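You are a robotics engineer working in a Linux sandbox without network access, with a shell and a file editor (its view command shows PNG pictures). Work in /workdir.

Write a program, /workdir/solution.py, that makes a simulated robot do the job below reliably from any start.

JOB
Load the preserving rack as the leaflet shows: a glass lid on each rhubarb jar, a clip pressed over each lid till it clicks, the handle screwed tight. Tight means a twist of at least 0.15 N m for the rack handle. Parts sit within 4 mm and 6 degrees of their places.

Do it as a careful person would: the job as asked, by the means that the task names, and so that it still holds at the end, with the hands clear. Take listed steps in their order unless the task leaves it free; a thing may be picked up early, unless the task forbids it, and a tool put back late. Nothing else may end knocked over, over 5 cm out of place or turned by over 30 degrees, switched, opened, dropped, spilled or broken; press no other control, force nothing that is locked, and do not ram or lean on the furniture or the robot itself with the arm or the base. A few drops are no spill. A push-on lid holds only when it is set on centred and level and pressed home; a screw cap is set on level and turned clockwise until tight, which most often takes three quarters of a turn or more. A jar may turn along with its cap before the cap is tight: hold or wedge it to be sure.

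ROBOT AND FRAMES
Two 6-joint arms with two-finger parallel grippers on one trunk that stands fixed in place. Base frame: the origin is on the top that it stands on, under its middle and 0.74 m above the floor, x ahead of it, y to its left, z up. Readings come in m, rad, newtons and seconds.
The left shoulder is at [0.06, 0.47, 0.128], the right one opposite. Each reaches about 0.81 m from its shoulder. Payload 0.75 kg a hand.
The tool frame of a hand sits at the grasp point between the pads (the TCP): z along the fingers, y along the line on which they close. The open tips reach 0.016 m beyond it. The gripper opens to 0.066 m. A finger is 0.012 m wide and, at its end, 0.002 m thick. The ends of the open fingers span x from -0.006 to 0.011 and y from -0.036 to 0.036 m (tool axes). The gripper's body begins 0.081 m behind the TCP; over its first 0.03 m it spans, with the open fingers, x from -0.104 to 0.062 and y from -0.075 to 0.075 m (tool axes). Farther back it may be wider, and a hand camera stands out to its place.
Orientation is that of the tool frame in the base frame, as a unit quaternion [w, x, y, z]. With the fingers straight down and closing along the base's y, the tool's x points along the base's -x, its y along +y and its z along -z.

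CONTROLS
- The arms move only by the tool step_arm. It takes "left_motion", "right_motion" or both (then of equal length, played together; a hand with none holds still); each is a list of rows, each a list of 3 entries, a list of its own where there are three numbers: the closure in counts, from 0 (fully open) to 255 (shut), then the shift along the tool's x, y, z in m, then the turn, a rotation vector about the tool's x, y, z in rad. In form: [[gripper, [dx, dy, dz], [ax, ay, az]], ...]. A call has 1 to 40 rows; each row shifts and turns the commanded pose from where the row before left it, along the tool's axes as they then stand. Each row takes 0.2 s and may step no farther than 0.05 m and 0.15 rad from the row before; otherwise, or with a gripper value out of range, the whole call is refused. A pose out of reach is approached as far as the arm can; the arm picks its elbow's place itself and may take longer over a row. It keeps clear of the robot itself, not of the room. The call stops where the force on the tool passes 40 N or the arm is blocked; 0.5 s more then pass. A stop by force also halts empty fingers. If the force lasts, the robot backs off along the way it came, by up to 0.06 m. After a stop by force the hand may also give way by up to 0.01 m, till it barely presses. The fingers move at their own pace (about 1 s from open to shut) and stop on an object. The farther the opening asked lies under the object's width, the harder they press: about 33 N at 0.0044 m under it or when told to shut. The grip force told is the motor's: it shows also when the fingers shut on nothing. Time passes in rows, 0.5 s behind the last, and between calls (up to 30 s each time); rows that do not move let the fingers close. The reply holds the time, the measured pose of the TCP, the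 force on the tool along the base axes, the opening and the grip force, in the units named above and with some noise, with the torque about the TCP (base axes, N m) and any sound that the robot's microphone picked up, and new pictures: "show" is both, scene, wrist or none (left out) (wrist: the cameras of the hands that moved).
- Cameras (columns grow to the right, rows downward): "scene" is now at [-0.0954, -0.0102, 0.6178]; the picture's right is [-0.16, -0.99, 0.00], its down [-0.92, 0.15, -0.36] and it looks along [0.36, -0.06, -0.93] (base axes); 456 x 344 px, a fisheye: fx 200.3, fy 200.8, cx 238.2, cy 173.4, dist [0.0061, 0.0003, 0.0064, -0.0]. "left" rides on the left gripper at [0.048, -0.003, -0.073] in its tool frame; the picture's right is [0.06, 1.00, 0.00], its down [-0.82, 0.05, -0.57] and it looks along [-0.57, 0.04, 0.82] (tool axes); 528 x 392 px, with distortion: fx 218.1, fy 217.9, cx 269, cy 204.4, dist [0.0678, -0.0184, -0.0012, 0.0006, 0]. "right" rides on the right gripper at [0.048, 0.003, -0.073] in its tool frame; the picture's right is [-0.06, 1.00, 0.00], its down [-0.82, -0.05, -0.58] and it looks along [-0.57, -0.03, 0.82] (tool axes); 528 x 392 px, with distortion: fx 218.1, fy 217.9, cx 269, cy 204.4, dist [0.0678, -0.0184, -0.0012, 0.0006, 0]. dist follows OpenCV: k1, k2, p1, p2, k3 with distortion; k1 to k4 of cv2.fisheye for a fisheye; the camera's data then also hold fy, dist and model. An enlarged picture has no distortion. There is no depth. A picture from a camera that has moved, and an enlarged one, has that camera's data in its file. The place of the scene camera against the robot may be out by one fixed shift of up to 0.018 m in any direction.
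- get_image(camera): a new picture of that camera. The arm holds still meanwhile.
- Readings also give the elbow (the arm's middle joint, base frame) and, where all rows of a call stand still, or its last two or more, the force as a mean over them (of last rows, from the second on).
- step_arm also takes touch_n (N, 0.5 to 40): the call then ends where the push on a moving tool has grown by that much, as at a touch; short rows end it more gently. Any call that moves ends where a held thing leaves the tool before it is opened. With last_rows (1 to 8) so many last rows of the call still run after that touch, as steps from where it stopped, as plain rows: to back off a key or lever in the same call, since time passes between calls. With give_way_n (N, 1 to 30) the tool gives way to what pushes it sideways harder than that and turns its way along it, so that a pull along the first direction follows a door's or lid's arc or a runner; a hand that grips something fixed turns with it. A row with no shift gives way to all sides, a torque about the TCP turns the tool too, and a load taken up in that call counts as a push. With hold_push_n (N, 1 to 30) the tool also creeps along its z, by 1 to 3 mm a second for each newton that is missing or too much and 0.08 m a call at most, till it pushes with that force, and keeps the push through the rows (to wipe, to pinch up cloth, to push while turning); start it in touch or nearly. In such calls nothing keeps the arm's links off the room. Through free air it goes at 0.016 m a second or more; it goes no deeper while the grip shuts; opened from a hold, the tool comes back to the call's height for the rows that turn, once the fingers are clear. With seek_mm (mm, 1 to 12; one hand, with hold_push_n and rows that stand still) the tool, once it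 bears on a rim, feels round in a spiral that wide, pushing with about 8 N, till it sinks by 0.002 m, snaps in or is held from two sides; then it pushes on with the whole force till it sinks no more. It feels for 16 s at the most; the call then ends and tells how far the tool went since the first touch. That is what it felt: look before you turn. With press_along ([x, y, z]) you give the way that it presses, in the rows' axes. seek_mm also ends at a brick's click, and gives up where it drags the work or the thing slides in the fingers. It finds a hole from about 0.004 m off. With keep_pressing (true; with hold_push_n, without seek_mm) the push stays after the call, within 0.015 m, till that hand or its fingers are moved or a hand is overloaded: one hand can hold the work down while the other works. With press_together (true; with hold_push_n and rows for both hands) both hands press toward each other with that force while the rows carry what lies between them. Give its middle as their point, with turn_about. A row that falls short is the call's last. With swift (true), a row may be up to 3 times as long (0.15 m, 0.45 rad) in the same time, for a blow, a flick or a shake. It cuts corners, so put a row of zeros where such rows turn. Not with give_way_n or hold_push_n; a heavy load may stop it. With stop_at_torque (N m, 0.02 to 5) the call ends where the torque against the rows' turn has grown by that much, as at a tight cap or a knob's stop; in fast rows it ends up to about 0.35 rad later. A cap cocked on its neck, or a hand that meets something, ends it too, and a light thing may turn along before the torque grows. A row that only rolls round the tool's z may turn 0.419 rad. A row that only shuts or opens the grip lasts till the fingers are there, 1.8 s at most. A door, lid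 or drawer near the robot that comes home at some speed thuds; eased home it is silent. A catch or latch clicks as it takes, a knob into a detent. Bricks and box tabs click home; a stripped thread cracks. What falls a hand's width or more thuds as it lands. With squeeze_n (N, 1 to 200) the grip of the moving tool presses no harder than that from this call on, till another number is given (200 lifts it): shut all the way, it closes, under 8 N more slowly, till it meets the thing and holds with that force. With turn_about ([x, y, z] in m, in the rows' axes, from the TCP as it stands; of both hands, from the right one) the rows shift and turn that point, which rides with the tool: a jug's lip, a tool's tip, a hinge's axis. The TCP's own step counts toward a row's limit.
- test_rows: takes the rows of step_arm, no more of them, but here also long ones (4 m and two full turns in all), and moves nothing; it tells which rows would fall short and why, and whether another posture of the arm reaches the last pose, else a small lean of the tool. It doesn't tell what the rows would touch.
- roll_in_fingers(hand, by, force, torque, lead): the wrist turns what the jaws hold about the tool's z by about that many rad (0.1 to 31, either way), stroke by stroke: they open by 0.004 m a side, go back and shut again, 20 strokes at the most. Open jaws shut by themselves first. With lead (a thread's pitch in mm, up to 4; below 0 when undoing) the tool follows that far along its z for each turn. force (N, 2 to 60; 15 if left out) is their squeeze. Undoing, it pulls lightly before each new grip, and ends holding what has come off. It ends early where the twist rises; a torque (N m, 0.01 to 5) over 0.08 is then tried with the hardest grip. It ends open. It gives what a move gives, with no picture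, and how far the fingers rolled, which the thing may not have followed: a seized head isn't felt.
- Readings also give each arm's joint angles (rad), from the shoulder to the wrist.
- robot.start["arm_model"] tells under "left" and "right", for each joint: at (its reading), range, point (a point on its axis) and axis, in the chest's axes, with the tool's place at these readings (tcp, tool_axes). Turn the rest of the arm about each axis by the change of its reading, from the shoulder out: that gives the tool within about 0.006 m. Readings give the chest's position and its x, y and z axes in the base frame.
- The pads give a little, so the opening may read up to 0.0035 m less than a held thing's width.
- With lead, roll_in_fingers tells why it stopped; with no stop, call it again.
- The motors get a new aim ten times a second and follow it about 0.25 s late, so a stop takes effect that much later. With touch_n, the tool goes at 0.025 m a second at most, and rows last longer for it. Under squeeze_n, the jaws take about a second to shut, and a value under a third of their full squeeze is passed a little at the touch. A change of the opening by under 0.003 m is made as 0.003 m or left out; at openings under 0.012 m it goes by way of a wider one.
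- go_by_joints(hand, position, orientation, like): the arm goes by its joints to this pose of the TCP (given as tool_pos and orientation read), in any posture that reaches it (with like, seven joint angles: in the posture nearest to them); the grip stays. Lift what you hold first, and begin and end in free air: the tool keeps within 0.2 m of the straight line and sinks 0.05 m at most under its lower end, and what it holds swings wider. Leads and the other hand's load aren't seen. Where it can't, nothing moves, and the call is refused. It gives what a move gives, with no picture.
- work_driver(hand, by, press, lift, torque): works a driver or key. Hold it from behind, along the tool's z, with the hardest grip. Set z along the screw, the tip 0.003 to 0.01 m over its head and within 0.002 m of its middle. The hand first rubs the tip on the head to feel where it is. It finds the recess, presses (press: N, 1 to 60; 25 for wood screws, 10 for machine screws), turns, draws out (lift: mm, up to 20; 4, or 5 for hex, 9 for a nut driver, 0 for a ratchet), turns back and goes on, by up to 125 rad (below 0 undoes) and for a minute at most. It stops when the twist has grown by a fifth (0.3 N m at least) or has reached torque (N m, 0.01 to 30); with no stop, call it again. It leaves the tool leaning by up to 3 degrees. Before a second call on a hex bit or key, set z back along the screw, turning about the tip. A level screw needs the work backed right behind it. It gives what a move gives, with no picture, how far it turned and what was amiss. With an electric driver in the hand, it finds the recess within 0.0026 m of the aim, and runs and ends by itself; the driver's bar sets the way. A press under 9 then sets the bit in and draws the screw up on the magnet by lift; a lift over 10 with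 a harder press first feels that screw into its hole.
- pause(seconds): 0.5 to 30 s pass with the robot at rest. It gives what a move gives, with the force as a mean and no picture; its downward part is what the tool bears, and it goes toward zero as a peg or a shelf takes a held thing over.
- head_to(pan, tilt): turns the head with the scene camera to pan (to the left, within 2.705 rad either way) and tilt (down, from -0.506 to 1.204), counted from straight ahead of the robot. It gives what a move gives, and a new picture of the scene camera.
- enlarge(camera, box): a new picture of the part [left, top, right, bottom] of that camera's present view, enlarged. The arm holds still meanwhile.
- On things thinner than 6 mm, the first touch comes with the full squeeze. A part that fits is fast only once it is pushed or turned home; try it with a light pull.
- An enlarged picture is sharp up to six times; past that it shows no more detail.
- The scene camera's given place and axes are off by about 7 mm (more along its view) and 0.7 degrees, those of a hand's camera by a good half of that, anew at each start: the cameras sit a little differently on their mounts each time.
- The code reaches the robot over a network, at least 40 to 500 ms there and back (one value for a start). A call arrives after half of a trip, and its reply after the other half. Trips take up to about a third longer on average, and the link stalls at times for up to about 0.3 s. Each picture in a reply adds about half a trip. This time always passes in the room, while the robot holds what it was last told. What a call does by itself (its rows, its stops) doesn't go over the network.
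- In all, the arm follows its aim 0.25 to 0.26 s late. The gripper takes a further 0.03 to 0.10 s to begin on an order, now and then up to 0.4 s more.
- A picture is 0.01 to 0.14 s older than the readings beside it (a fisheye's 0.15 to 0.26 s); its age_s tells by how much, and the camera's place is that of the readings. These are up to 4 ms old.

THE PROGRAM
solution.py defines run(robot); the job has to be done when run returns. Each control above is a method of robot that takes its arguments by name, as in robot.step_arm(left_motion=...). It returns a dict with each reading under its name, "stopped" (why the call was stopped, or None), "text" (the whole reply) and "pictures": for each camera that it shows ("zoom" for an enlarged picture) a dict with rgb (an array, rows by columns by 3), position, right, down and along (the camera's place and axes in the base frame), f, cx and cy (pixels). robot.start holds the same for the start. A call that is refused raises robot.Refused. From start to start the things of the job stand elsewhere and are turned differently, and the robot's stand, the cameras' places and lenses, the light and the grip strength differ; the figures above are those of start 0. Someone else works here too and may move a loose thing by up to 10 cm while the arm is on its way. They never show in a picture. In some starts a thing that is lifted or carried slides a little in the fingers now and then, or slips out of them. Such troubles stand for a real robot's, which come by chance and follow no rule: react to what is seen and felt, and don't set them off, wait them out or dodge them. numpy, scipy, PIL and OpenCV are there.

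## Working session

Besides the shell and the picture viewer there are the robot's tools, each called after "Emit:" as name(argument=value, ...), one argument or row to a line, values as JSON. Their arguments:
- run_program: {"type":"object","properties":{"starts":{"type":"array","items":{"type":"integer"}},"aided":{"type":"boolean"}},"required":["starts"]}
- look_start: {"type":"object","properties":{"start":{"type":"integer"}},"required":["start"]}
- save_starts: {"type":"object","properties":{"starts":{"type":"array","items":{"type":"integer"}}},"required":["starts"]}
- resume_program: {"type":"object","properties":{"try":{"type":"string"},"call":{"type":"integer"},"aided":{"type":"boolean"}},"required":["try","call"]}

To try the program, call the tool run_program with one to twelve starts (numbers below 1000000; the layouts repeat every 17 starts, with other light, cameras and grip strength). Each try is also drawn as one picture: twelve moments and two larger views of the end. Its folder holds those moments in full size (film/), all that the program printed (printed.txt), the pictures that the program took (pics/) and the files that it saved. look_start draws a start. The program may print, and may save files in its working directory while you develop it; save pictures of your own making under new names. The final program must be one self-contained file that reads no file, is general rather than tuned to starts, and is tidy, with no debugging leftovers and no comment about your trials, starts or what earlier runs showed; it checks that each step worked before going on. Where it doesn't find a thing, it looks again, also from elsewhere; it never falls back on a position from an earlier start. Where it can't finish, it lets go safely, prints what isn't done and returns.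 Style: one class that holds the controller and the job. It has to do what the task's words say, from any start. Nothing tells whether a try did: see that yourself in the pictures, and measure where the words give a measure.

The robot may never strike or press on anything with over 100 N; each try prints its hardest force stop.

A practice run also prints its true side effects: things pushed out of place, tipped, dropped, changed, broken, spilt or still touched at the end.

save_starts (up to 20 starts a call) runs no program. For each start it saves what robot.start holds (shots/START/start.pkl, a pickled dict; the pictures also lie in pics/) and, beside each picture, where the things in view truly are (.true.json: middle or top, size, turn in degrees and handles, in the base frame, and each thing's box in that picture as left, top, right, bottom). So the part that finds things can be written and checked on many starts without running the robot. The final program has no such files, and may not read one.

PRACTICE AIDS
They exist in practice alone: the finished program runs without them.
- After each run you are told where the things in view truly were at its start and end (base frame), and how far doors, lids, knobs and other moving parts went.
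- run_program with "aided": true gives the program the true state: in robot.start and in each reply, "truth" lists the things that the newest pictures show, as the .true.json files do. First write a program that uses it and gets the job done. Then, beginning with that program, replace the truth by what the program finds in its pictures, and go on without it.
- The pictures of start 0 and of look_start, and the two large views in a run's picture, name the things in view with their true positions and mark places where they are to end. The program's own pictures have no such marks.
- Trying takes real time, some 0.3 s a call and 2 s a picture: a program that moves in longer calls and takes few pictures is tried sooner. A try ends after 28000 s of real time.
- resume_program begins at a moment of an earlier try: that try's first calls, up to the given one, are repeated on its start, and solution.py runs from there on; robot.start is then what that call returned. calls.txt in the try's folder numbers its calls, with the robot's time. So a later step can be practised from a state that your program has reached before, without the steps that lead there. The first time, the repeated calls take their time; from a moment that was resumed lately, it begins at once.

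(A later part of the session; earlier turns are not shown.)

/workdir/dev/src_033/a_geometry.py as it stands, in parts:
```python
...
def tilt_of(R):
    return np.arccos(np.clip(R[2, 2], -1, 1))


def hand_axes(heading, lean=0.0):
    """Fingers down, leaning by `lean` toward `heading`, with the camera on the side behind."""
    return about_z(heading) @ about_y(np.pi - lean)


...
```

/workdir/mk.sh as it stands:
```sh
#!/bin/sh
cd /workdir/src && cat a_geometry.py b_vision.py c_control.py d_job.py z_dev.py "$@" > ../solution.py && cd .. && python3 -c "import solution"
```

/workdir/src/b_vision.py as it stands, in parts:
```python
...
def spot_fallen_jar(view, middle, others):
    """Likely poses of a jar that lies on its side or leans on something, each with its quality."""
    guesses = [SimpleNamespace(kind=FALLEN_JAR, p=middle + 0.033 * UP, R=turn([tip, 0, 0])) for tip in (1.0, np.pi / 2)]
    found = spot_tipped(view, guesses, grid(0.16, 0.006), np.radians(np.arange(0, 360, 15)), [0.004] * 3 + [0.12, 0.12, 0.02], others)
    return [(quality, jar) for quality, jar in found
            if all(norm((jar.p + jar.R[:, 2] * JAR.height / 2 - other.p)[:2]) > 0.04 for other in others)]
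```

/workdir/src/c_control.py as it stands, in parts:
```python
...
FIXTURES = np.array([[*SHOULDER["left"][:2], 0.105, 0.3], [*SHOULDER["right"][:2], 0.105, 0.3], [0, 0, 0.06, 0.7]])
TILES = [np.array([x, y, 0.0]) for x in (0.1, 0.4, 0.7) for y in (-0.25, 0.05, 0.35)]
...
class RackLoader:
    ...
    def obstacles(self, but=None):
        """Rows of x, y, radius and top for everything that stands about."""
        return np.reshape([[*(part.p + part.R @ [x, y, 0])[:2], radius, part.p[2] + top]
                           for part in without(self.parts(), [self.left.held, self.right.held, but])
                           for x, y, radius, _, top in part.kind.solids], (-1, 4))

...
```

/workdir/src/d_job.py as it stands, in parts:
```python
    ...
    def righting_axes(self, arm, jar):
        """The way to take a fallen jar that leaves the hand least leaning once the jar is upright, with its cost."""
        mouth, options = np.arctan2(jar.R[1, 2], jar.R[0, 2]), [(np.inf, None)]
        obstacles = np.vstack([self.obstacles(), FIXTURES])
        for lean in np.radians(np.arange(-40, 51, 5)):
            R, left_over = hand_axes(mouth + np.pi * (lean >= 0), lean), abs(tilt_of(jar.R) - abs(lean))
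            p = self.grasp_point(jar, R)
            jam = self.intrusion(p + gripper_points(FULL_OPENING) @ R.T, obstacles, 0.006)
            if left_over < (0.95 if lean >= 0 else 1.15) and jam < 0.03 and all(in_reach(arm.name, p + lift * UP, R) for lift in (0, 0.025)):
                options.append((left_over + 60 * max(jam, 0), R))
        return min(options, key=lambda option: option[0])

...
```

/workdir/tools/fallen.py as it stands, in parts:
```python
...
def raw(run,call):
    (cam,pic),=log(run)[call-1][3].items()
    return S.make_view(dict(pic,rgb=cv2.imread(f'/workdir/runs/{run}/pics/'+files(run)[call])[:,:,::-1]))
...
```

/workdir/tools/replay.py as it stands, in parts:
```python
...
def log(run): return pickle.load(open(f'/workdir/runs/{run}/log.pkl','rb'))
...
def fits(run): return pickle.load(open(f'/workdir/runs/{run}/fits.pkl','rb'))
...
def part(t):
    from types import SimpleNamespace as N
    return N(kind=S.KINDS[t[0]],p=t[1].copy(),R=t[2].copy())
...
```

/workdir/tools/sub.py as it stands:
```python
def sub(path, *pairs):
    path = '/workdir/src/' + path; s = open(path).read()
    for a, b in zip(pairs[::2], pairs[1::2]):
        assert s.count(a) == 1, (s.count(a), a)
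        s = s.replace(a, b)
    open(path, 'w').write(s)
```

```bash
cd /workdir/src; sed -n 291,560p d_job.py; cat z_dev.py t5.py t8.py; cat ../tools/sum.sh
```

```text
            if felt < rim - 0.0024 and 0.0033 < rim - rests[-1] < 0.0075:
                return True
        return False

    def set_home(self, slot):
        """Brings the hovering part onto its seat; tells whether it got there."""
        of_kind = self.left.held.kind
        if of_kind is HANDLE:
            return self.find_stud()
        over = self.lower(self.left, self.seat(slot, of_kind)[2], 0.005)
        return over < max(0.0035, of_kind.entry / 2.5) and (of_kind is not CLIP or self.press_clip())

    def put(self, slot):
        """Puts the held part on its seat and lets go."""
        arm, of_kind = self.left, self.left.held.kind
        slot.tried = True
        for share in 1, 2, 0, 3:
            self.hover(slot, share * CLIP_DRIFT * (of_kind is CLIP))
            self.note("over", slot)
            if self.set_home(slot):
                return self.let_go(arm)
            self.shift(arm, UP * (of_kind.entry + 0.012), 0.006)
        raise RuntimeError(f"the {of_kind.name} does not go home")

    def inspect(self, view, slot, part):
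        """Looks for the part about the slot's seat; tells whether it is there, and whether it sits right.

        A picture tells little along the line of sight, so the part is taken to lie as near to the
        seat's height as that line allows.  A clip sits right if it has clicked.
        """
        part.p = self.seat(slot, part.kind)
        mark = part.p + UP * part.kind.mark
        shift, spin, quality = self.fit(view, [part], mark, 0.01, 0.06)
        sight = mark - view.eye
        offset = shift - sight * (shift[2] - np.clip(shift[2], -0.002, 0.002)) / sight[2]
        there = quality > part.kind.sure and shift[2] > -0.007
        right = there and norm(offset[:2]) < 0.0045 and shift[2] < 0.008 and tilt_of(spin) < 0.1
        if part.kind is CLIP:
            right = self.clicked
        if there:
            part.p, part.R = part.p + (np.clip(offset, -0.002, 0.002) if right else shift), about_z(yaw_of(spin)) @ part.R
        self.note("inspect", part, shift * 1e3, offset * 1e3, np.degrees([tilt_of(spin), wrap(yaw_of(part.R) - yaw_of(self.rack.R), np.pi)]), round(quality, 2))
        return there, right

    def load(self, of_kind):
        """Puts one more part of the kind in its place, and checks that it sits there."""
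        arm = self.left
        if of_kind is HANDLE:
            slot = self.stud
        else:
            source = np.mean([part.p for part in self.loose if part.kind is of_kind] or [self.rack.p], axis=0)
            slot = max(self.cups, key=lambda cup: (-len(cup.parts), cup.tried, norm(self.on_rack(cup.point) - source)))
        part, there, right = new_part(of_kind, self.seat(slot, of_kind), yaw_of(self.rack.R)), False, False
        if slot.tried and not arm.held:
            there, right = self.inspect(self.look_at_rack(slot.point), slot, part)
        if not right:
            if there:
                self.loose.append(part)
                self.pick(arm, part)
            elif not arm.held:
                self.take(of_kind)
            part = arm.held
            self.put(slot)
            view = self.hand_view(arm)
            self.locate_rack(view, slot.point + UP * of_kind.seat, 0)
            if not self.inspect(view, slot, part)[1] and not self.inspect(self.look_at_rack(slot.point), slot, part)[1]:
                raise RuntimeError(f"the {of_kind.name} does not sit right")
        self.loose, slot.tried = without(self.loose, [part]), False
        slot.parts.append(part)

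    def screw_handle(self):
        """Turns the handle clockwise, stroke by stroke, until it is tight; it bears down so that the thread takes."""
        arm, (handle,) = self.left, self.stud.parts
        R = hand_axes(bearing(arm.name, handle.p))
        self.travel(arm, self.grasp_point(handle, R) + 0.045 * UP, R)
        self.locate_rack(self.hand_view(arm), UP * HANDLE.grip, 0.01)
        knob = self.on_rack(UP * (HANDLE.seat + HANDLE.grip))
        self.glide(arm, [(knob + 0.03 * UP, R)], 0.008)
        self.steer(arm, np.zeros(3), knob + 0.03 * UP)
        self.steer(arm, np.zeros(3), knob)
        twists = [0.0]
        for _ in range(9):
            self.grip(arm, 0.05)
            self.roll(arm, -2.6 - self.read_joints(arm)[5])
            self.shut_on(arm, handle)
            ceiling = self.pose(arm)[0][2] + 0.0005
            while self.read_joints(arm)[5] < 2.45:
                if len(twists) == 1 or self.pose(arm)[0][2] > ceiling:
                    self.shift(arm, -0.002 * UP, learn=False)
                step = np.clip(TIGHT + 0.03 - twists[-1], 0.07, 0.25)
                self.roll(arm, step)
                self.screwed += step
                twists.append(self.twist(arm))
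                self.note("screw", round(self.screwed, 2), round(self.twist(arm), 3), self.pose(arm)[0] * 1e3, self.now["left_ft_force"])
                if twists[-1] >= TIGHT or min(twists[-5:]) >= FIRM:
                    self.let_go(arm)
                    if self.screwed < THREAD:
                        raise RuntimeError("the handle jams before it is down")
                    self.look_at_rack()
                    return
        raise RuntimeError("the handle does not get tight")

    # ------------------------------------------------------------ the leaflet

    def find_leaflet(self):
        """Finds the leaflet round where it was last; returns it as seen."""
        middle, found = self.leaflet.p if self.leaflet else np.array([0.25, 0.3, 0.0]), []
        for aside, tilt in (0, 1.1), (0.5, 1.2), (-0.5, 0.95):
            view = self.face(0.65 * np.arctan2(middle[1], middle[0]) + aside, tilt)
            rough = spot_leaflet(view, middle, grid(0.24, 0.015), np.radians(np.arange(-12, 97, 6)))
            found += [rough, spot_leaflet(view, rough[1].p, grid(0.09, 0.006, (-0.012, 0, 0.012)),
                                          yaw_of(rough[1].R) + np.radians(np.arange(-4, 5, 2)))]
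            quality, leaflet = best_of(found)
            self.note("leaflet", view, quality, leaflet)
            if quality > 0.4:
                break
        if quality < SURE:
            raise RuntimeError("the leaflet is not in sight")
        if tilt_of(leaflet.R) < 0.06:
            leaflet.R = about_z(yaw_of(leaflet.R))
        drop = UP * (0.096 * np.sin(tilt_of(leaflet.R)) - leaflet.p[2])
        leaflet.p = leaflet.p + drop
        if not self.leaflet:
            self.scene_shift = drop
            self.leaflet_home = (leaflet.p + 0.13 * leaflet.R[:, 2]) * FLAT, about_z(yaw_of(leaflet.R))
        if not self.leaflet_known or norm(leaflet.p - self.leaflet.p) > 0.06:
            self.leaflet = leaflet
        return leaflet

    def follow_lane(self, arm, p, R, height):
        """Takes the hand along the lane to where it holds the leaflet at that pose, or to a height above that."""
        self.fix_aim(arm)
        start, end = self.pose(arm)[0][0] + 0.02, p[0]
        stops = [stop for stop in LANE if min(start, end) + 0.02 < stop[0][0] < max(start, end) - 0.02]
        stops = stops[::1 if start > end else -1] + [(p, R)]
        if arm.held:
            stops = [self.clear_place(*pose) for leg in zip([(arm.held.p * FLAT, about_z(yaw_of(arm.held.R)))] + stops, stops)
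                     for pose in between(*leg, 0.04, 0.15)]
        poses = [(foot + axes @ RIDGE_GRASP + height * UP, axes @ RIDGE_AXES) for foot, axes in stops]
        if not arm.held:
            poses = [(np.maximum(place, [-1, -1, poses[-1][0][2]]), axes) for place, axes in self.raised_path(arm, poses)] + poses[-1:]
        self.glide(arm, poses, 0.022, learn=False)

    def move_leaflet(self, p, R):
        """Carries the leaflet by its ridge to that pose; the hand then knows its place better than the head."""
        arm, leaflet, self.leaflet_known = self.left, self.leaflet, False
        grasp = leaflet.p + leaflet.R @ RIDGE_GRASP, leaflet.R @ RIDGE_AXES
        self.follow_lane(arm, leaflet.p - 0.072 * grasp[1][:, 2], leaflet.R, 0)
        self.glide(arm, [grasp], 0.012, learn=False)
        self.shut_on(arm, leaflet)
        arm.held, leaflet.grasp = leaflet, (-RIDGE_AXES.T @ RIDGE_GRASP, RIDGE_AXES.T)
        self.shift(arm, 0.036 * UP, learn=False)
        self.follow_lane(arm, p, R, 0.04)
        self.lower(arm, 0.002, 0.004)
        self.let_go(arm)
        self.shift(arm, 0.04 * UP, learn=False)
        self.leaflet_known = True

    def park_leaflet(self):
        self.find_leaflet()
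        self.move_leaflet(*LANE[-1])

    def clear_place(self, p, R):
        """The pose nearest to the given one at which the leaflet's foot is clear of everything."""
        obstacles = np.vstack([self.obstacles(but=self.leaflet), FIXTURES])
        options = []
        for angle in 0, -0.15, 0.15, -0.3, 0.3:
            axes, places = about_z(angle) @ R, p + grid(0.15, 0.005)
            local = (obstacles[:, :2] - places[:, None, :2]) @ axes[:2, :2]
            room = (norm(np.maximum(np.abs(local) - [0.21, 0.096], 0)) - obstacles[:, 2]).min(1)
            cost = norm(places - p) + 0.06 * abs(angle) + 10 * np.maximum(0.012 - room, 0)
            options.append((-cost.min(), (places[cost.argmin()], axes)))
        return best_of(options)[1]

    def return_leaflet(self):
        p, R = self.clear_place(*self.leaflet_home)
        self.note("place", (p - self.leaflet_home[0]) * 1e3, np.degrees(yaw_of(R) - yaw_of(self.leaflet_home[1])))
        self.find_leaflet()
        self.move_leaflet(p, R)
        self.rest(self.left)
        seen = self.find_leaflet()
        if norm(seen.p - p) > 0.03 or tilt_of(seen.R) > 0.06:
            self.leaflet_known = False
            raise RuntimeError("the leaflet is not back in its place")

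    # ------------------------------------------------------------ the order of the steps

    def get_ready(self):
        for arm in self.left, self.right:
            self.fix_aim(arm)
            self.find_lens(arm)
        self.rest(self.right)
        p, R = self.pose(self.left)
        self.glide(self.left, [(p * FLAT + 0.34 * UP, R)])

    def take_stock(self):
        """Surveys the table, and corrects that by how far off the hand finds the rack to be.

        A large error may mean that the rack was moved meanwhile, so it has to show twice.
        """
        error, (home, axes) = np.zeros(3), self.leaflet_home
        for _ in range(TRIES):
            self.withdraw()
            by_head = self.survey()
            seen = self.rack.p
            self.look_at_rack()
            self.find_lens(self.left)
            self.look_at_rack()
            before, error = error, self.rack.p - seen
            self.note("error", error * 1e3)
            if min(norm(error), norm(error - before)) < 0.035:
                break
        self.scene_shift, self.leaflet_home = self.scene_shift + error, (home + error * FLAT, axes)
        self.leaflet.p = self.leaflet.p + self.leaflet.R[:, 0] * (axes[:, 0] @ error)
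        for part, sight in by_head:
            part.p = part.p + error - sight * error[2] / sight[2]

    def free_hands(self):
        """Sets down what is held and takes the hands up, open."""
        for arm in self.left, self.right:
            if arm.held and arm.held.kind is CLIP and self.clicked:
                self.let_go(arm)
            elif arm.held and arm.held.kind is not LEAFLET:
                self.shift(arm, 0.015 * UP, learn=False)
                spots = self.free_spots(arm.held)
                self.put_down(arm, min(spots or self.vacated, key=lambda spot: norm(spot - arm.held.p) + norm(spot - SHOULDER[arm.name])))
            elif arm.held:
                self.lower(arm, 0.002, 0.004)
                self.let_go(arm)
            elif arm.jaws != OPEN or not arm.aim_known:
                self.let_go(arm)

    def withdraw(self):
        self.free_hands()
        self.rest(self.right)
        self.rest(self.left)

    def start_over(self):
        """Gets ready to repeat a step.  The handle would not stand on the table, so it stays in the hand."""
        if self.left.held and self.left.held.kind is HANDLE:
            self.shift(self.left, 0.02 * UP, learn=False)
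        else:
            self.take_stock()

    def attempt(self, step, recover):
        """Tries the step until it works, recovering between the tries; tells whether it did."""
        for count in range(TRIES):
            try:
                if count:
                    recover()
                step()
                return True
            except (RuntimeError, self.robot.Refused) as trouble:
                print(f"At {self.now['time_s']:.0f} s: {trouble}.")
                self.note("trouble", trouble)
        return False

    def run(self):
        steps = [(f"{of_kind.name} {number}", partial(self.load, of_kind)) for of_kind in (JAR, LID, CLIP) for number in (1, 2, 3, 4)]
        steps += [("setting the handle on", partial(self.load, HANDLE)), ("screwing the handle tight", self.screw_handle)]
        if all(self.attempt(step, self.withdraw) for step in (self.get_ready, self.park_leaflet, self.take_stock)):
            while steps and self.attempt(steps[0][1], self.start_over):
                self.note("done", steps[0][0])
                steps.pop(0)
        undone = [name for name, _ in steps]
        free = self.attempt(self.withdraw, self.free_hands)
        if self.leaflet and not (free and self.attempt(self.return_leaflet, self.withdraw)):
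            undone.append("putting the leaflet back")
            self.attempt(self.free_hands, self.free_hands)
        print("Not done: " + ", ".join(undone) + "." if undone else "The rack is loaded and its handle is tight.")


import pickle, time, re, base64, zlib, io, traceback
np.set_printoptions(precision=1, suppress=True, linewidth=200)
NAMES = {'rhubarb jar': JAR, 'glass lid': LID, 'spring clip': CLIP, 'rack handle': HANDLE, 'preserving rack': RACK, 'preserving rack leaflet': LEAFLET}
KINDS = {k.name: k for k in list(globals().values()) if isinstance(k, SimpleNamespace) and hasattr(k, 'solids')}
def dumps(o):
    f = io.BytesIO(); P = type('P', (pickle.Pickler,), {'persistent_id': lambda s, x: x.name if isinstance(x, SimpleNamespace) and hasattr(x, 'solids') else None}); P(f).dump(o); return base64.b64encode(zlib.compress(f.getvalue())).decode()
def loads(b): return type('U', (pickle.Unpickler,), {'persistent_load': lambda s, n: KINDS[n]})(io.BytesIO(zlib.decompress(base64.b64decode(b)))).load()
def draw(view, edges, scale=2):
    im = cv2.resize(((view.rgb[:, :, ::-1] / 255.) ** .75 * 255).astype(np.uint8), None, fx=scale, fy=scale, interpolation=cv2.INTER_CUBIC)
    u, _, ok = edge_pixels(view, edges[:, :3], edges[:, 3:6])
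    for q, c in zip(u[ok], edges[ok, 6]): cv2.circle(im, tuple(int(z) for z in (q + .5) * scale), 1, [(0, 255, 255), (255, 0, 0), (0, 255, 0)][int(c)], -1)
    return im
class Dev(RackLoader):
    def __init__(s, robot):
        super().__init__(robot); s.log = []; s.marks = {}; s.text = open('notes.txt', 'w'); s.truth = robot.start.get('truth') or []; s.fits = []; s.last = None
    def call(s, control, **k):
        r = super().call(control, **k)
        if r.get('truth'): s.truth = r['truth']
        s.log.append((control, k, {a: b for a, b in r.items() if a != 'pictures'}, {c: {a: b for a, b in p.items() if a != 'rgb'} for c, p in r.get('pictures', {}).items()}))
        if r.get('stopped'): s.say('STOPPED', r['stopped'])
        for line in r['text'].split('\n'):
            if not re.match(r'(left|right)_|time_s|chest|head pan|(left|right) joints allow|taken|stops so far|stopped|[\d.]+ times', line): s.say('TEXT', line[:400])
        return r
    def say(s, *a): print(len(s.log), *a, file=s.text, flush=True)
    def glide(s, arm, poses, *a, **k):
        p0 = s.pose(arm)[0]; super().glide(arm, poses, *a, **k); p, R = s.pose(arm); B = about_z(bearing(arm.name, p)).T
        s.say('  glide', arm.name[0], B @ (poses[-1][0] - p0) * 1e3, 'err', B @ (p - poses[-1][0]) * 1e3, 'trim', arm.trim * 1e3, 'F', np.array(s.now[arm.name + '_ft_force']))
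    def note(s, what, *a):
        if what in ('locate', 'held'):
            view, edges, parts, shift, spin, q = a
            s.say(what, parts[0].kind.name, 'shift', shift * 1e3, 'turn', np.degrees(turn_of(spin)), 'q %.2f' % q, 'skew', np.degrees(turn_of(s.left.skew)))
            cv2.imwrite('v%03d_%s_%s.jpg' % (len(s.log), what, parts[0].kind.name), draw(view, edges), [1, 80])
            s.fits.append((len(s.log), what, view.eye.copy(), view.axes.copy(), [(p.kind.name, p.p.copy(), p.R.copy()) for p in parts], [(p.kind.name, p.p.copy(), p.R.copy()) for p in s.parts()], shift, spin, q, s.pose(s.left)))
        elif what == 'leaflet':
            view, q, P = a; s.say('leaflet q %.2f' % q, P.p * 1e3, np.degrees([yaw_of(P.R), tilt_of(P.R)]), s.true(P))
            cv2.imwrite('v%03d_leaflet.jpg' % len(s.log), draw(view, visible_edges(view.eye, [P], [])), [1, 80])
        elif what == 'fallen':
            P = a[1]; P and s.say('fallen', P.kind.name, 'q %.2f' % a[0], (P.p + P.R[:, 2] * P.kind.height / 2) * 1e3, 'tilt, top', np.degrees([tilt_of(P.R), np.arctan2(P.R[1, 2], P.R[0, 2])]), s.lying())
        elif what == 'found': s.say('  found', a[1].kind.name, '%.2f' % a[0], a[1].p * 1e3)
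        elif what in ('over', 'down'):
            arm = s.left; part = s.carried(arm)
            if part.kind is HANDLE:
                s.say('TRUE', s.true(part), s.true(s.rack))
            s.say(what, part.kind.name, (part.p - s.seat(a[0], part.kind)) * 1e3, 'tilt %.1f' % np.degrees(tilt_of(part.R)))
        elif what == 'inspect': s.say('inspect', a[0].kind.name, *a[1:], s.true(a[0]))
        elif what == 'done': s.play(s.left, s.still(s.left)); s.say('DONE', a[0], 't %.0f' % s.now['time_s']); s.mark(a[0])
        elif what == 'trouble': s.say('TROUBLE', a[0], [f.name for f in traceback.extract_tb(a[0].__traceback__)][1:])
        else: s.say(what, *a)
    def lying(s): return [(t['name'], t['centre'], t['tilt'], t['yaw']) for t in s.truth if t['name'] in NAMES and t['tilt'] > 12]
    def topple(s, rng):
        arm = s.left; part = arm.held; obst = s.obstacles()
        for _ in range(20000):
            home = np.array([.29, -.05, 0]) if part.kind is JAR else np.array([.53, .22, 0])
            foot = home + np.r_[rng.uniform(-.1, .1, 2), .009 + part.kind.solids[0, 2] * .7 + (.01 if part.kind is CLIP else 0)]
            Rp = about_z(rng.uniform(-3.14, 3.14)) @ turn([.75 if part.kind is JAR else .6, 0, 0]) @ about_z(rng.uniform(-3.14, 3.14) if part.kind is JAR else rng.choice([0, np.pi]))
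            R = Rp @ part.grasp[1].T; p = foot - R @ part.grasp[0]
            if np.all(norm(obst[:, :2] - foot[:2]) > obst[:, 2] + .04) and all(in_reach('left', *q) for q in between(s.pose(arm), (p, R), .03, .1)) and s.intrusion(p + gripper_points(.066) @ R.T, obst, .01, BOARD) < -.006 and abs(Rp[:, 2] @ R[:, 1]) < .3 + abs(part.grasp[1][1, 2]) and abs(R[2, 1]) < .25: break
        s.travel(arm, p, R); s.say('TOPPLE', part.kind.name, foot * 1e3, np.degrees(np.arctan2(Rp[1, 2], Rp[0, 2])))
        arm.held = None; s.grip(arm, FULL_OPENING); s.shift(arm, .03 * UP, learn=False)
    def save(s): pickle.dump(s.log, open('log.pkl', 'wb')); pickle.dump(s.marks, open('marks.pkl', 'wb')); pickle.dump(s.fits, open('fits.pkl', 'wb'))
    def mark(s, name):
        s.marks[name] = (len(s.log), dumps({k: v for k, v in s.__dict__.items() if k not in ('robot', 'now', 'log', 'text', 'marks', 'truth', 'fits')}))
    def restore(s, blob): s.__dict__.update(loads(blob))
    def true(s, part):
        T = [t for t in s.truth if NAMES.get(t['name']) is part.kind]
        if not T: return ''
        t = min(T, key=lambda t: norm(np.array(t['centre'][:2]) - part.p[:2])); return 'true %s foot %s yaw %s tilt %s' % (t['centre'][:2], t['foot_top_z'][0], t['yaw'], t['tilt'])
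def run(robot):
    s = Dev(robot)
    try: s.run()
    finally: s.save()
def run(robot):
    s = Dev(robot); rng = np.random.default_rng(int(abs(robot.start['truth'][0]['centre'][0]) * 1e5) + int(robot.start['pictures']['scene']['rgb'].sum()) % 1000)
    def drop(k): s.take(k); s.topple(rng)
    def once(step):
        try: step(); return True
        except (RuntimeError, robot.Refused) as e: s.note('trouble', e); print(e)
    try:
        if all(s.attempt(step, s.withdraw) for step in (s.get_ready, s.park_leaflet, s.take_stock)):
            for k in JAR,:
                if not s.attempt(partial(drop, k), s.take_stock): continue
                once(s.take_stock); s.say('LYING', s.lying(), lacking(k, s.loose))
                if lacking(k, s.loose): once(s.stand_jar_up)
                once(s.withdraw); s.face(0.3, 1.05); s.say('AFTER', k.name, s.lying()); print(k.name, 'still lying:', s.lying())
    finally: s.save()
#!/bin/sh
# sum.sh 024 : troubles of a batch
for d in /workdir/runs/$1_*; do echo "== $(basename $d) $(grep DONE $d/notes.txt | tail -1)"; grep -E "TROUBLE|heard: (thud|pop|crack)" $d/notes.txt | cut -c1-${2:-150} | head -${3:-6}; done
```

```bash
cd /workdir/src; python3 - <<'E'
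import sys; sys.path.insert(0,'../tools')
from sub import sub
sub('b_vision.py', "for tip in (1.0, np.pi / 2)]", "for tip in (0.4, 1.0, np.pi / 2)]")
sub('d_job.py', "        obstacles = np.vstack([self.obstacles(), FIXTURES])\n        for lean in np.radians(np.arange(-40, 51, 5)):\n            R, left_over = hand_axes(mouth + np.pi * (lean >= 0), lean), abs(tilt_of(jar.R) - abs(lean))",
 "        obstacles, tilt = np.vstack([self.obstacles(), FIXTURES]), min(tilt_of(jar.R), np.pi / 2)\n        for lean in np.radians(np.arange(-40, 51, 5)):\n            R, left_over = hand_axes(mouth + np.pi * (lean >= 0), lean), abs(tilt - abs(lean))")
E
cd ..; cat tools/fallen.py | head -40; ls runs | tail -15; ls runs/035_start19 | head -30; grep -nE "TOPPLE|LYING|fallen|AFTER|TROUBLE" runs/035_start19/notes.txt | cut -c1-220
```

```text
import sys,time; sys.path.insert(0,'/workdir/tools')
from replay import *
np.set_printoptions(precision=0,suppress=True)
def raw(run,call):
    (cam,pic),=log(run)[call-1][3].items()
    return S.make_view(dict(pic,rgb=cv2.imread(f'/workdir/runs/{run}/pics/'+files(run)[call])[:,:,::-1]))
def go(run,calls,kind,ims):
    others=[part(t) for t in next(f for f in fits(run) if f[0]>calls[0])[5]]
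    for k,call in enumerate(calls):
        v=raw(run,call); t=time.time()
        F=sorted(S.spot_fallen(v,kind,S.TILES[k],others),key=lambda f:-f[0])
        print(k,'%.0fs'%(time.time()-t),*['%.2f %s t%.0f h%.0f |'%(q,P.p*1e3,np.degrees(S.tilt_of(P.R)),np.degrees(np.arctan2(P.R[1,2],P.R[0,2]))) for q,P in F[:3]])
        ims.append((F[0][0],cv2.resize(S.draw(v,S.visible_edges(v.eye,[F[0][1]],others)),(700,700))))
if __name__=='__main__':
    out=[]
    for run,a,kind in (('033_start136',211,S.JAR),('032_start107',640,S.HANDLE)):
        ims=[];go(run,range(a,a+9),kind,ims); out.append(np.hstack([i for _,i in sorted(ims,key=lambda x:-x[0])[:2]]))
    cv2.imwrite('/workdir/view/a.png',np.vstack(out))
034_start10
034_start28
034_start3
034_start31
034_start4
034_start5
034_start9
035_start10
035_start12
035_start17
035_start19
035_start24
035_start3
035_start31
035_start4
calls.txt
film
film.png
fits.pkl
log.pkl
marks.pkl
notes.txt
pics
printed.txt
solution.py
v008_leaflet.jpg
v043_locate_rack.jpg
v046_locate_rack.jpg
v048_locate_jar.jpg
v050_locate_jar.jpg
v058_held_jar.jpg
v086_locate_rack.jpg
v089_locate_rack.jpg
v104_locate_fallen jar.jpg
61:60 TOPPLE jar [279.5 -26.4  29.3] 74.64309701649056
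131:89 LYING [('rhubarb jar', [0.295, -0.006, 0.044], 21, 176.0)] 1
134:102 fallen fallen jar q 0.42 [308.2 -11.4  22.8] tilt, top [90.2 10.1] [('rhubarb jar', [0.295, -0.006, 0.044], 21, 176.0)]
136:104 locate fallen jar shift [-14.8   1.2  -4.8] turn [ 0.7 -3.2  0.4] q 0.16 skew [-0.   2.7  0. ]
137:104 TROUBLE the fallen jar is not where it was ['stand_jar_up', 'pick', 'reach_for', 'locate']
140:108 AFTER jar [('rhubarb jar', [0.295, -0.006, 0.044], 21, 176.0)]
```

```bash
cd /workdir; cat tools/replay.py; cat tools/fake2.py | head -40
```

```text
"""rebuild the views of a run: View(run, call) -> view, tool pose, opening"""
import sys,pickle,json,cv2,os,numpy as np
sys.path.insert(0,'/workdir'); import solution as S
from functools import lru_cache
@lru_cache(None)
def log(run): return pickle.load(open(f'/workdir/runs/{run}/log.pkl','rb'))
@lru_cache(None)
def fits(run): return pickle.load(open(f'/workdir/runs/{run}/fits.pkl','rb'))
@lru_cache(None)
def files(run):
    fs=sorted(f for f in os.listdir(f'/workdir/runs/{run}/pics') if f.endswith('png') and not f.startswith('000')); fs.sort(key=lambda f:int(f.split('_')[0])); out={}; k=0
    for i,e in enumerate(log(run)):
        for c in e[3]: out[i+1]=fs[k]; k+=1
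    return out
def opening(run,call,hand='left'):
    return next(e[2][hand+'_opening'] for e in log(run)[:call][::-1] if hand+'_opening' in e[2])
def view(run,fit):
    call=fit[0]; (cam,pic),=log(run)[call-1][3].items()
    v=S.make_view(dict(pic,rgb=cv2.imread(f'/workdir/runs/{run}/pics/'+files(run)[call])[:,:,::-1])); v.eye,v.axes=fit[2].copy(),fit[3].copy(); v.cam=cam
    return v
def mask(v,p,R,w,corners):
    v.hidden[:]=0
    for side in(-1,1):
        rim=np.linspace(corners,np.roll(corners,-1,0),6).reshape(-1,3)*[1,side,1]
        cv2.fillConvexPoly(v.hidden,cv2.convexHull(S.project(v,rim@R.T+p).astype(np.int32)),1)
def old(w): return np.array([[0.01, w - 0.002, 0.019], [-0.006, w - 0.002, 0.019], [-0.03, w + 0.002, -0.05],[0.02, w + 0.004, -0.06], [0.03, w + 0.05, -0.055], [0.022, w + 0.026, -0.02]])
def part(t):
    from types import SimpleNamespace as N
    return N(kind=S.KINDS[t[0]],p=t[1].copy(),R=t[2].copy())
def new(w): return np.array([[0.008, w - 0.001, 0.017], [-0.005, w - 0.001, 0.017], [-0.03, w + 0.003, -0.05], [0.024, w + 0.004, -0.05], [0.024, w + 0.033, -0.055], [0.008, w + 0.003, 0.017]])
"""kinematics of standing parts up, for random fallen poses"""
import sys; sys.path.insert(0,'/workdir/tools')
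from fake import *
from solution import *
os.makedirs('/tmp/fake',exist_ok=True); os.chdir('/tmp/fake')
S.joint_lag=lambda h,q:(np.zeros(6),np.zeros(6))
class T(S.RackLoader):
    def note(s,*a): pass
    def fit(s,*a): return np.zeros(3),np.eye(3),.5
    def locate_held(s,*a): return True
    def hand_view(s,arm): return SimpleNamespace(eye=np.zeros(3),axes=np.eye(3))
    def lookouts(s): yield [(None,None)]
    def shut_on(s,arm,part): s.robot.width=part.kind.width; super().shut_on(arm,part)
rng=np.random.default_rng(1)
for kind,home in ((JAR,[.27,-.06,0]),):
  for i in range(int(sys.argv[1])):
    F=Fake(3); s=T(F); s.rack=new_part(RACK,[.36,.12,0],.6)
    for cup in s.cups[:4 if kind is CLIP else 2]: cup.parts=[new_part(JAR,s.on_rack(cup.point))]
    s.vacated=[np.array(v) for v in ([.17,-.12,.009],[.26,-.06,.009],[.6,.14,.009],[.54,.2,.009],[.6,.27,.009])[:2 if kind is JAR else 5]]
    while True:
        p=home+np.r_[rng.uniform(-.1,.1,2),kind.solids[0,2]]; a=rng.uniform(-3.14,3.14); R=about_z(a+np.pi/2)@turn([np.pi/2,0,0])
        if norm((p+R[:,2]*kind.grip-s.rack.p)[:2])>.12: break
    P=SimpleNamespace(kind=FALLEN_JAR,p=p,R=R); S.spot_fallen_jar=lambda *a:[(.5,P)]
    try:
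        s.fix_aim(s.left); s.fix_aim(s.right); s.withdraw(); F.bad=[]; c=[round(s.righting_axes(arm,P)[0],1) for arm in(s.left,s.right)]; s.stand_jar_up(); res='ok'
    except RuntimeError as e: res=str(e)
    print(kind.name,(p*100).round(),round(np.degrees(a)),[float(x) for x in c],res,len(F.bad),*(F.bad[len(F.bad)//2][1:] if F.bad else ()))
```

```bash
cd /workdir; ./mk.sh t5.py; cat > tools/fallen2.py <<'E'
import sys,time; sys.path.insert(0,'/workdir/tools')
from replay import *
from fallen import raw
np.set_printoptions(precision=0,suppress=True)
for run in sys.argv[1:]:
    L=log(run); txt=open(f'/workdir/runs/{run}/notes.txt').read().split('\n')
    line=next((l for l in txt if ' fallen fallen' in l),None)
    if not line: continue
    c=int(line.split()[0]); calls=[i+1 for i in range(c-12,c) if L[i][0]=='enlarge'][-9:]
    F0=[f for f in fits(run) if f[0]<c][-1]; others=[part(t) for t in F0[5]]
    t=time.time(); F=sorted([p for k,call in enumerate(calls) for p in S.spot_fallen_jar(raw(run,call),S.TILES[k],others)],key=lambda f:-f[0])
    print(run,line[line.index('[('):],'%.0fs'%(time.time()-t)); print('   ',*['%.2f %s t%.0f h%.0f |'%(q,(P.p+P.R[:,2]*.037)*1e3,np.degrees(S.tilt_of(P.R)),np.degrees(np.arctan2(P.R[1,2],P.R[0,2]))) for q,P in F[:3]])
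E
python3 tools/fallen2.py 035_start19 035_start10 035_start12 & python3 tools/fallen2.py 035_start17 035_start24 035_start3 035_start31 035_start4; wait
```

```text
035_start19 [('rhubarb jar', [0.295, -0.006, 0.044], 21, 176.0)] 90s
    0.48 [302.  -7.  54.] t20 h47 | 0.45 [297.  -6.  61.] t19 h48 | 0.39 [322. -11.  19.] t90 h11 |
035_start10 [('rhubarb jar', [0.247, 0.076, 0.028], 90, 113.0)] 102s
    0.40 [247.  63.  30.] t81 h26 | 0.35 [242.  61.  34.] t89 h-158 | 0.34 [236.  61.  48.] t67 h-162 |
035_start12 [('rhubarb jar', [0.275, -0.035, 0.037], 90, 178.0)] 99s
    0.51 [274. -29.  30.] t98 h83 | 0.49 [274. -29.  30.] t92 h-91 | 0.49 [273. -30.  32.] t98 h84 |
035_start17 [('rhubarb jar', [0.194, 0.063, 0.033], 98, -138.0)] 97s
    0.52 [196.  61.  27.] t99 h134 | 0.44 [196.  59.  30.] t81 h-46 | 0.39 [196.  57.  34.] t75 h-48 |
035_start24 [('rhubarb jar', [0.192, -0.009, 0.037], 90, 28.0)] 101s
    0.51 [184.  -7.  34.] t90 h119 | 0.38 [185. -12.  38.] t77 h-66 | 0.32 [174.  -6.  53.] t58 h135 |
035_start31 [('rhubarb jar', [0.327, 0.016, 0.028], 90, 135.0)] 97s
    0.41 [331.  -8.  26.] t90 h45 | 0.34 [317.  -5.  48.] t54 h67 | 0.32 [327.  -9.  29.] t89 h-136 |
035_start4 [('rhubarb jar', [0.258, -0.025, 0.037], 90, 164.0)] 99s
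    0.53 [274. -23.  40.] t81 h81 | 0.51 [278. -27.  31.] t90 h76 | 0.49 [278. -27.  32.] t90 h76 |
```

```bash
cd /workdir; mkdir -p dev/src_036a && cp src/*.py dev/src_036a/; cat src/a_geometry.py src/b_vision.py src/c_control.py src/d_job.py | grep -v "self.note(" > /tmp/final.py; wc /tmp/final.py; python3 -m pyflakes /tmp/final.py 2>&1 | head; python3 -m black --version 2>&1 | head -1; for f in src/[a-d]_*.py; do awk -v f=$f 'length>120 && !/self.note\(/ {print f":"NR": "length}' $f; done | wc -l;  for f in src/[a-d]_*.py; do awk -v f=$f 'length>120 && !/self.note\(/ {print f":"NR": "$0}' $f; done | cut -c5-
```

```text
 1550  9386 76592 /tmp/final.py
python3.13: No module named pyflakes
python3.13: No module named black
26
a_geometry.py:150:     points += [[x, y, z] for x in np.linspace(-0.104, 0.062, 7) for y in np.linspace(-0.075, 0.075, 6) for z in (-0.081, -0.12)]
b_vision.py:99:                       flanks(0.0251, 0.008, 0.052, eye, RED, weight=0.5), flanks(0.0276, 0.004, 0.052, eye, weight=0.5)])
b_vision.py:194:     return SimpleNamespace(name=name, outline=outline, solids=np.array(solids), height=max(s[4] for s in solids), **more)
b_vision.py:203: FALLEN_JAR = kind("fallen jar", fallen_jar_outline, JAR.solids, sure=0.36, mark=0.055, grip=0.055, depth=0.0, width=0.056)
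b_vision.py:206: CLIP = kind("clip", clip_outline, [[x, 0, 0.012, 0, 0.028] for x in (-0.023, -0.008, 0.008, 0.023)] + [[0, 0, 0.012, 0.027, 0.04]],
b_vision.py:429:     guesses = [SimpleNamespace(kind=FALLEN_JAR, p=middle + 0.033 * UP, R=turn([tip, 0, 0])) for tip in (0.4, 1.0, np.pi / 2)]
b_vision.py:430:     found = spot_tipped(view, guesses, grid(0.16, 0.006), np.radians(np.arange(0, 360, 15)), [0.004] * 3 + [0.12, 0.12, 0.02], others)
c_control.py:223:             points += [(ring(radius, foot, n=8)[:, :3] + [x, y, 0]) @ R.T + p for x, y, radius, foot, _ in arm.held.kind.solids]
c_control.py:241:         """Goes to the pose, round or over what is in the way; the hand turns the long way round if the wrist needs that."""
c_control.py:251:         halfways = [((start_p + p) / 2 + aside * across, half_turned) for aside in (0, -0.04, 0.04, -0.08, 0.08, -0.13, 0.13)]
c_control.py:354:             shift, spin, quality = track(view, edges, pads, spread, shifts[shift_scores(view, edges, shifts).argmax()], R,
c_control.py:395:         """Finds the rack and the parts that are not on it yet; returns those that the head saw, each with its line of sight."""
c_control.py:413:                     found += [(*pair, view) for pair in sightings(view, guess, grid(0.16, 0.005), angles, body, count=7)]
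c_control.py:416:                 apart = norm((parts[0].p - self.rack.p)[:2]) > 0.09 and all(norm(parts[0].p - other.p) > 0.04 for other in self.loose)
d_job.py:7:         return part.p + part.R[:, 2] * (part.kind.grip + 0.006 * norm(forward)) + 0.003 * forward - R[:, 2] * part.kind.depth
d_job.py:41:             if left_over < (0.95 if lean >= 0 else 1.15) and jam < 0.03 and all(in_reach(arm.name, p + lift * UP, R) for lift in (0, 0.025)):
d_job.py:125:             options.append((max(twist, 3 * twist - 3) + 200 * max(jam, 0) + 4 * wrist_straight + far + 2 * awkward, yaw))
d_job.py:176:             quality, jar = best_of([(0, None)] + [pair for view, middle in batch for pair in spot_fallen_jar(view, middle, self.parts())])
d_job.py:229:             return self.seat(slot, of_kind) + about_z(heading_of(self.pose(arm)[1])) @ [-short, 0, of_kind.entry + height]
d_job.py:238:                 self.locate_rack(view, slot.point + UP * (of_kind.seat + of_kind.entry), 0.012 if height == heights[1] else 0)
d_job.py:331:             part.p, part.R = part.p + (np.clip(offset, -0.002, 0.002) if right else shift), about_z(yaw_of(spin)) @ part.R
d_job.py:427:             stops = [self.clear_place(*pose) for leg in zip([(arm.held.p * FLAT, about_z(yaw_of(arm.held.R)))] + stops, stops)
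d_job.py:431:             poses = [(np.maximum(place, [-1, -1, poses[-1][0][2]]), axes) for place, axes in self.raised_path(arm, poses)] + poses[-1:]
d_job.py:516:                 self.put_down(arm, min(spots or self.vacated, key=lambda spot: norm(spot - arm.held.p) + norm(spot - SHOULDER[arm.name])))
d_job.py:549:         steps = [(f"{of_kind.name} {number}", partial(self.load, of_kind)) for of_kind in (JAR, LID, CLIP) for number in (1, 2, 3, 4)]
d_job.py:550:         steps += [("setting the handle on", partial(self.load, HANDLE)), ("screwing the handle tight", self.screw_handle)]
```

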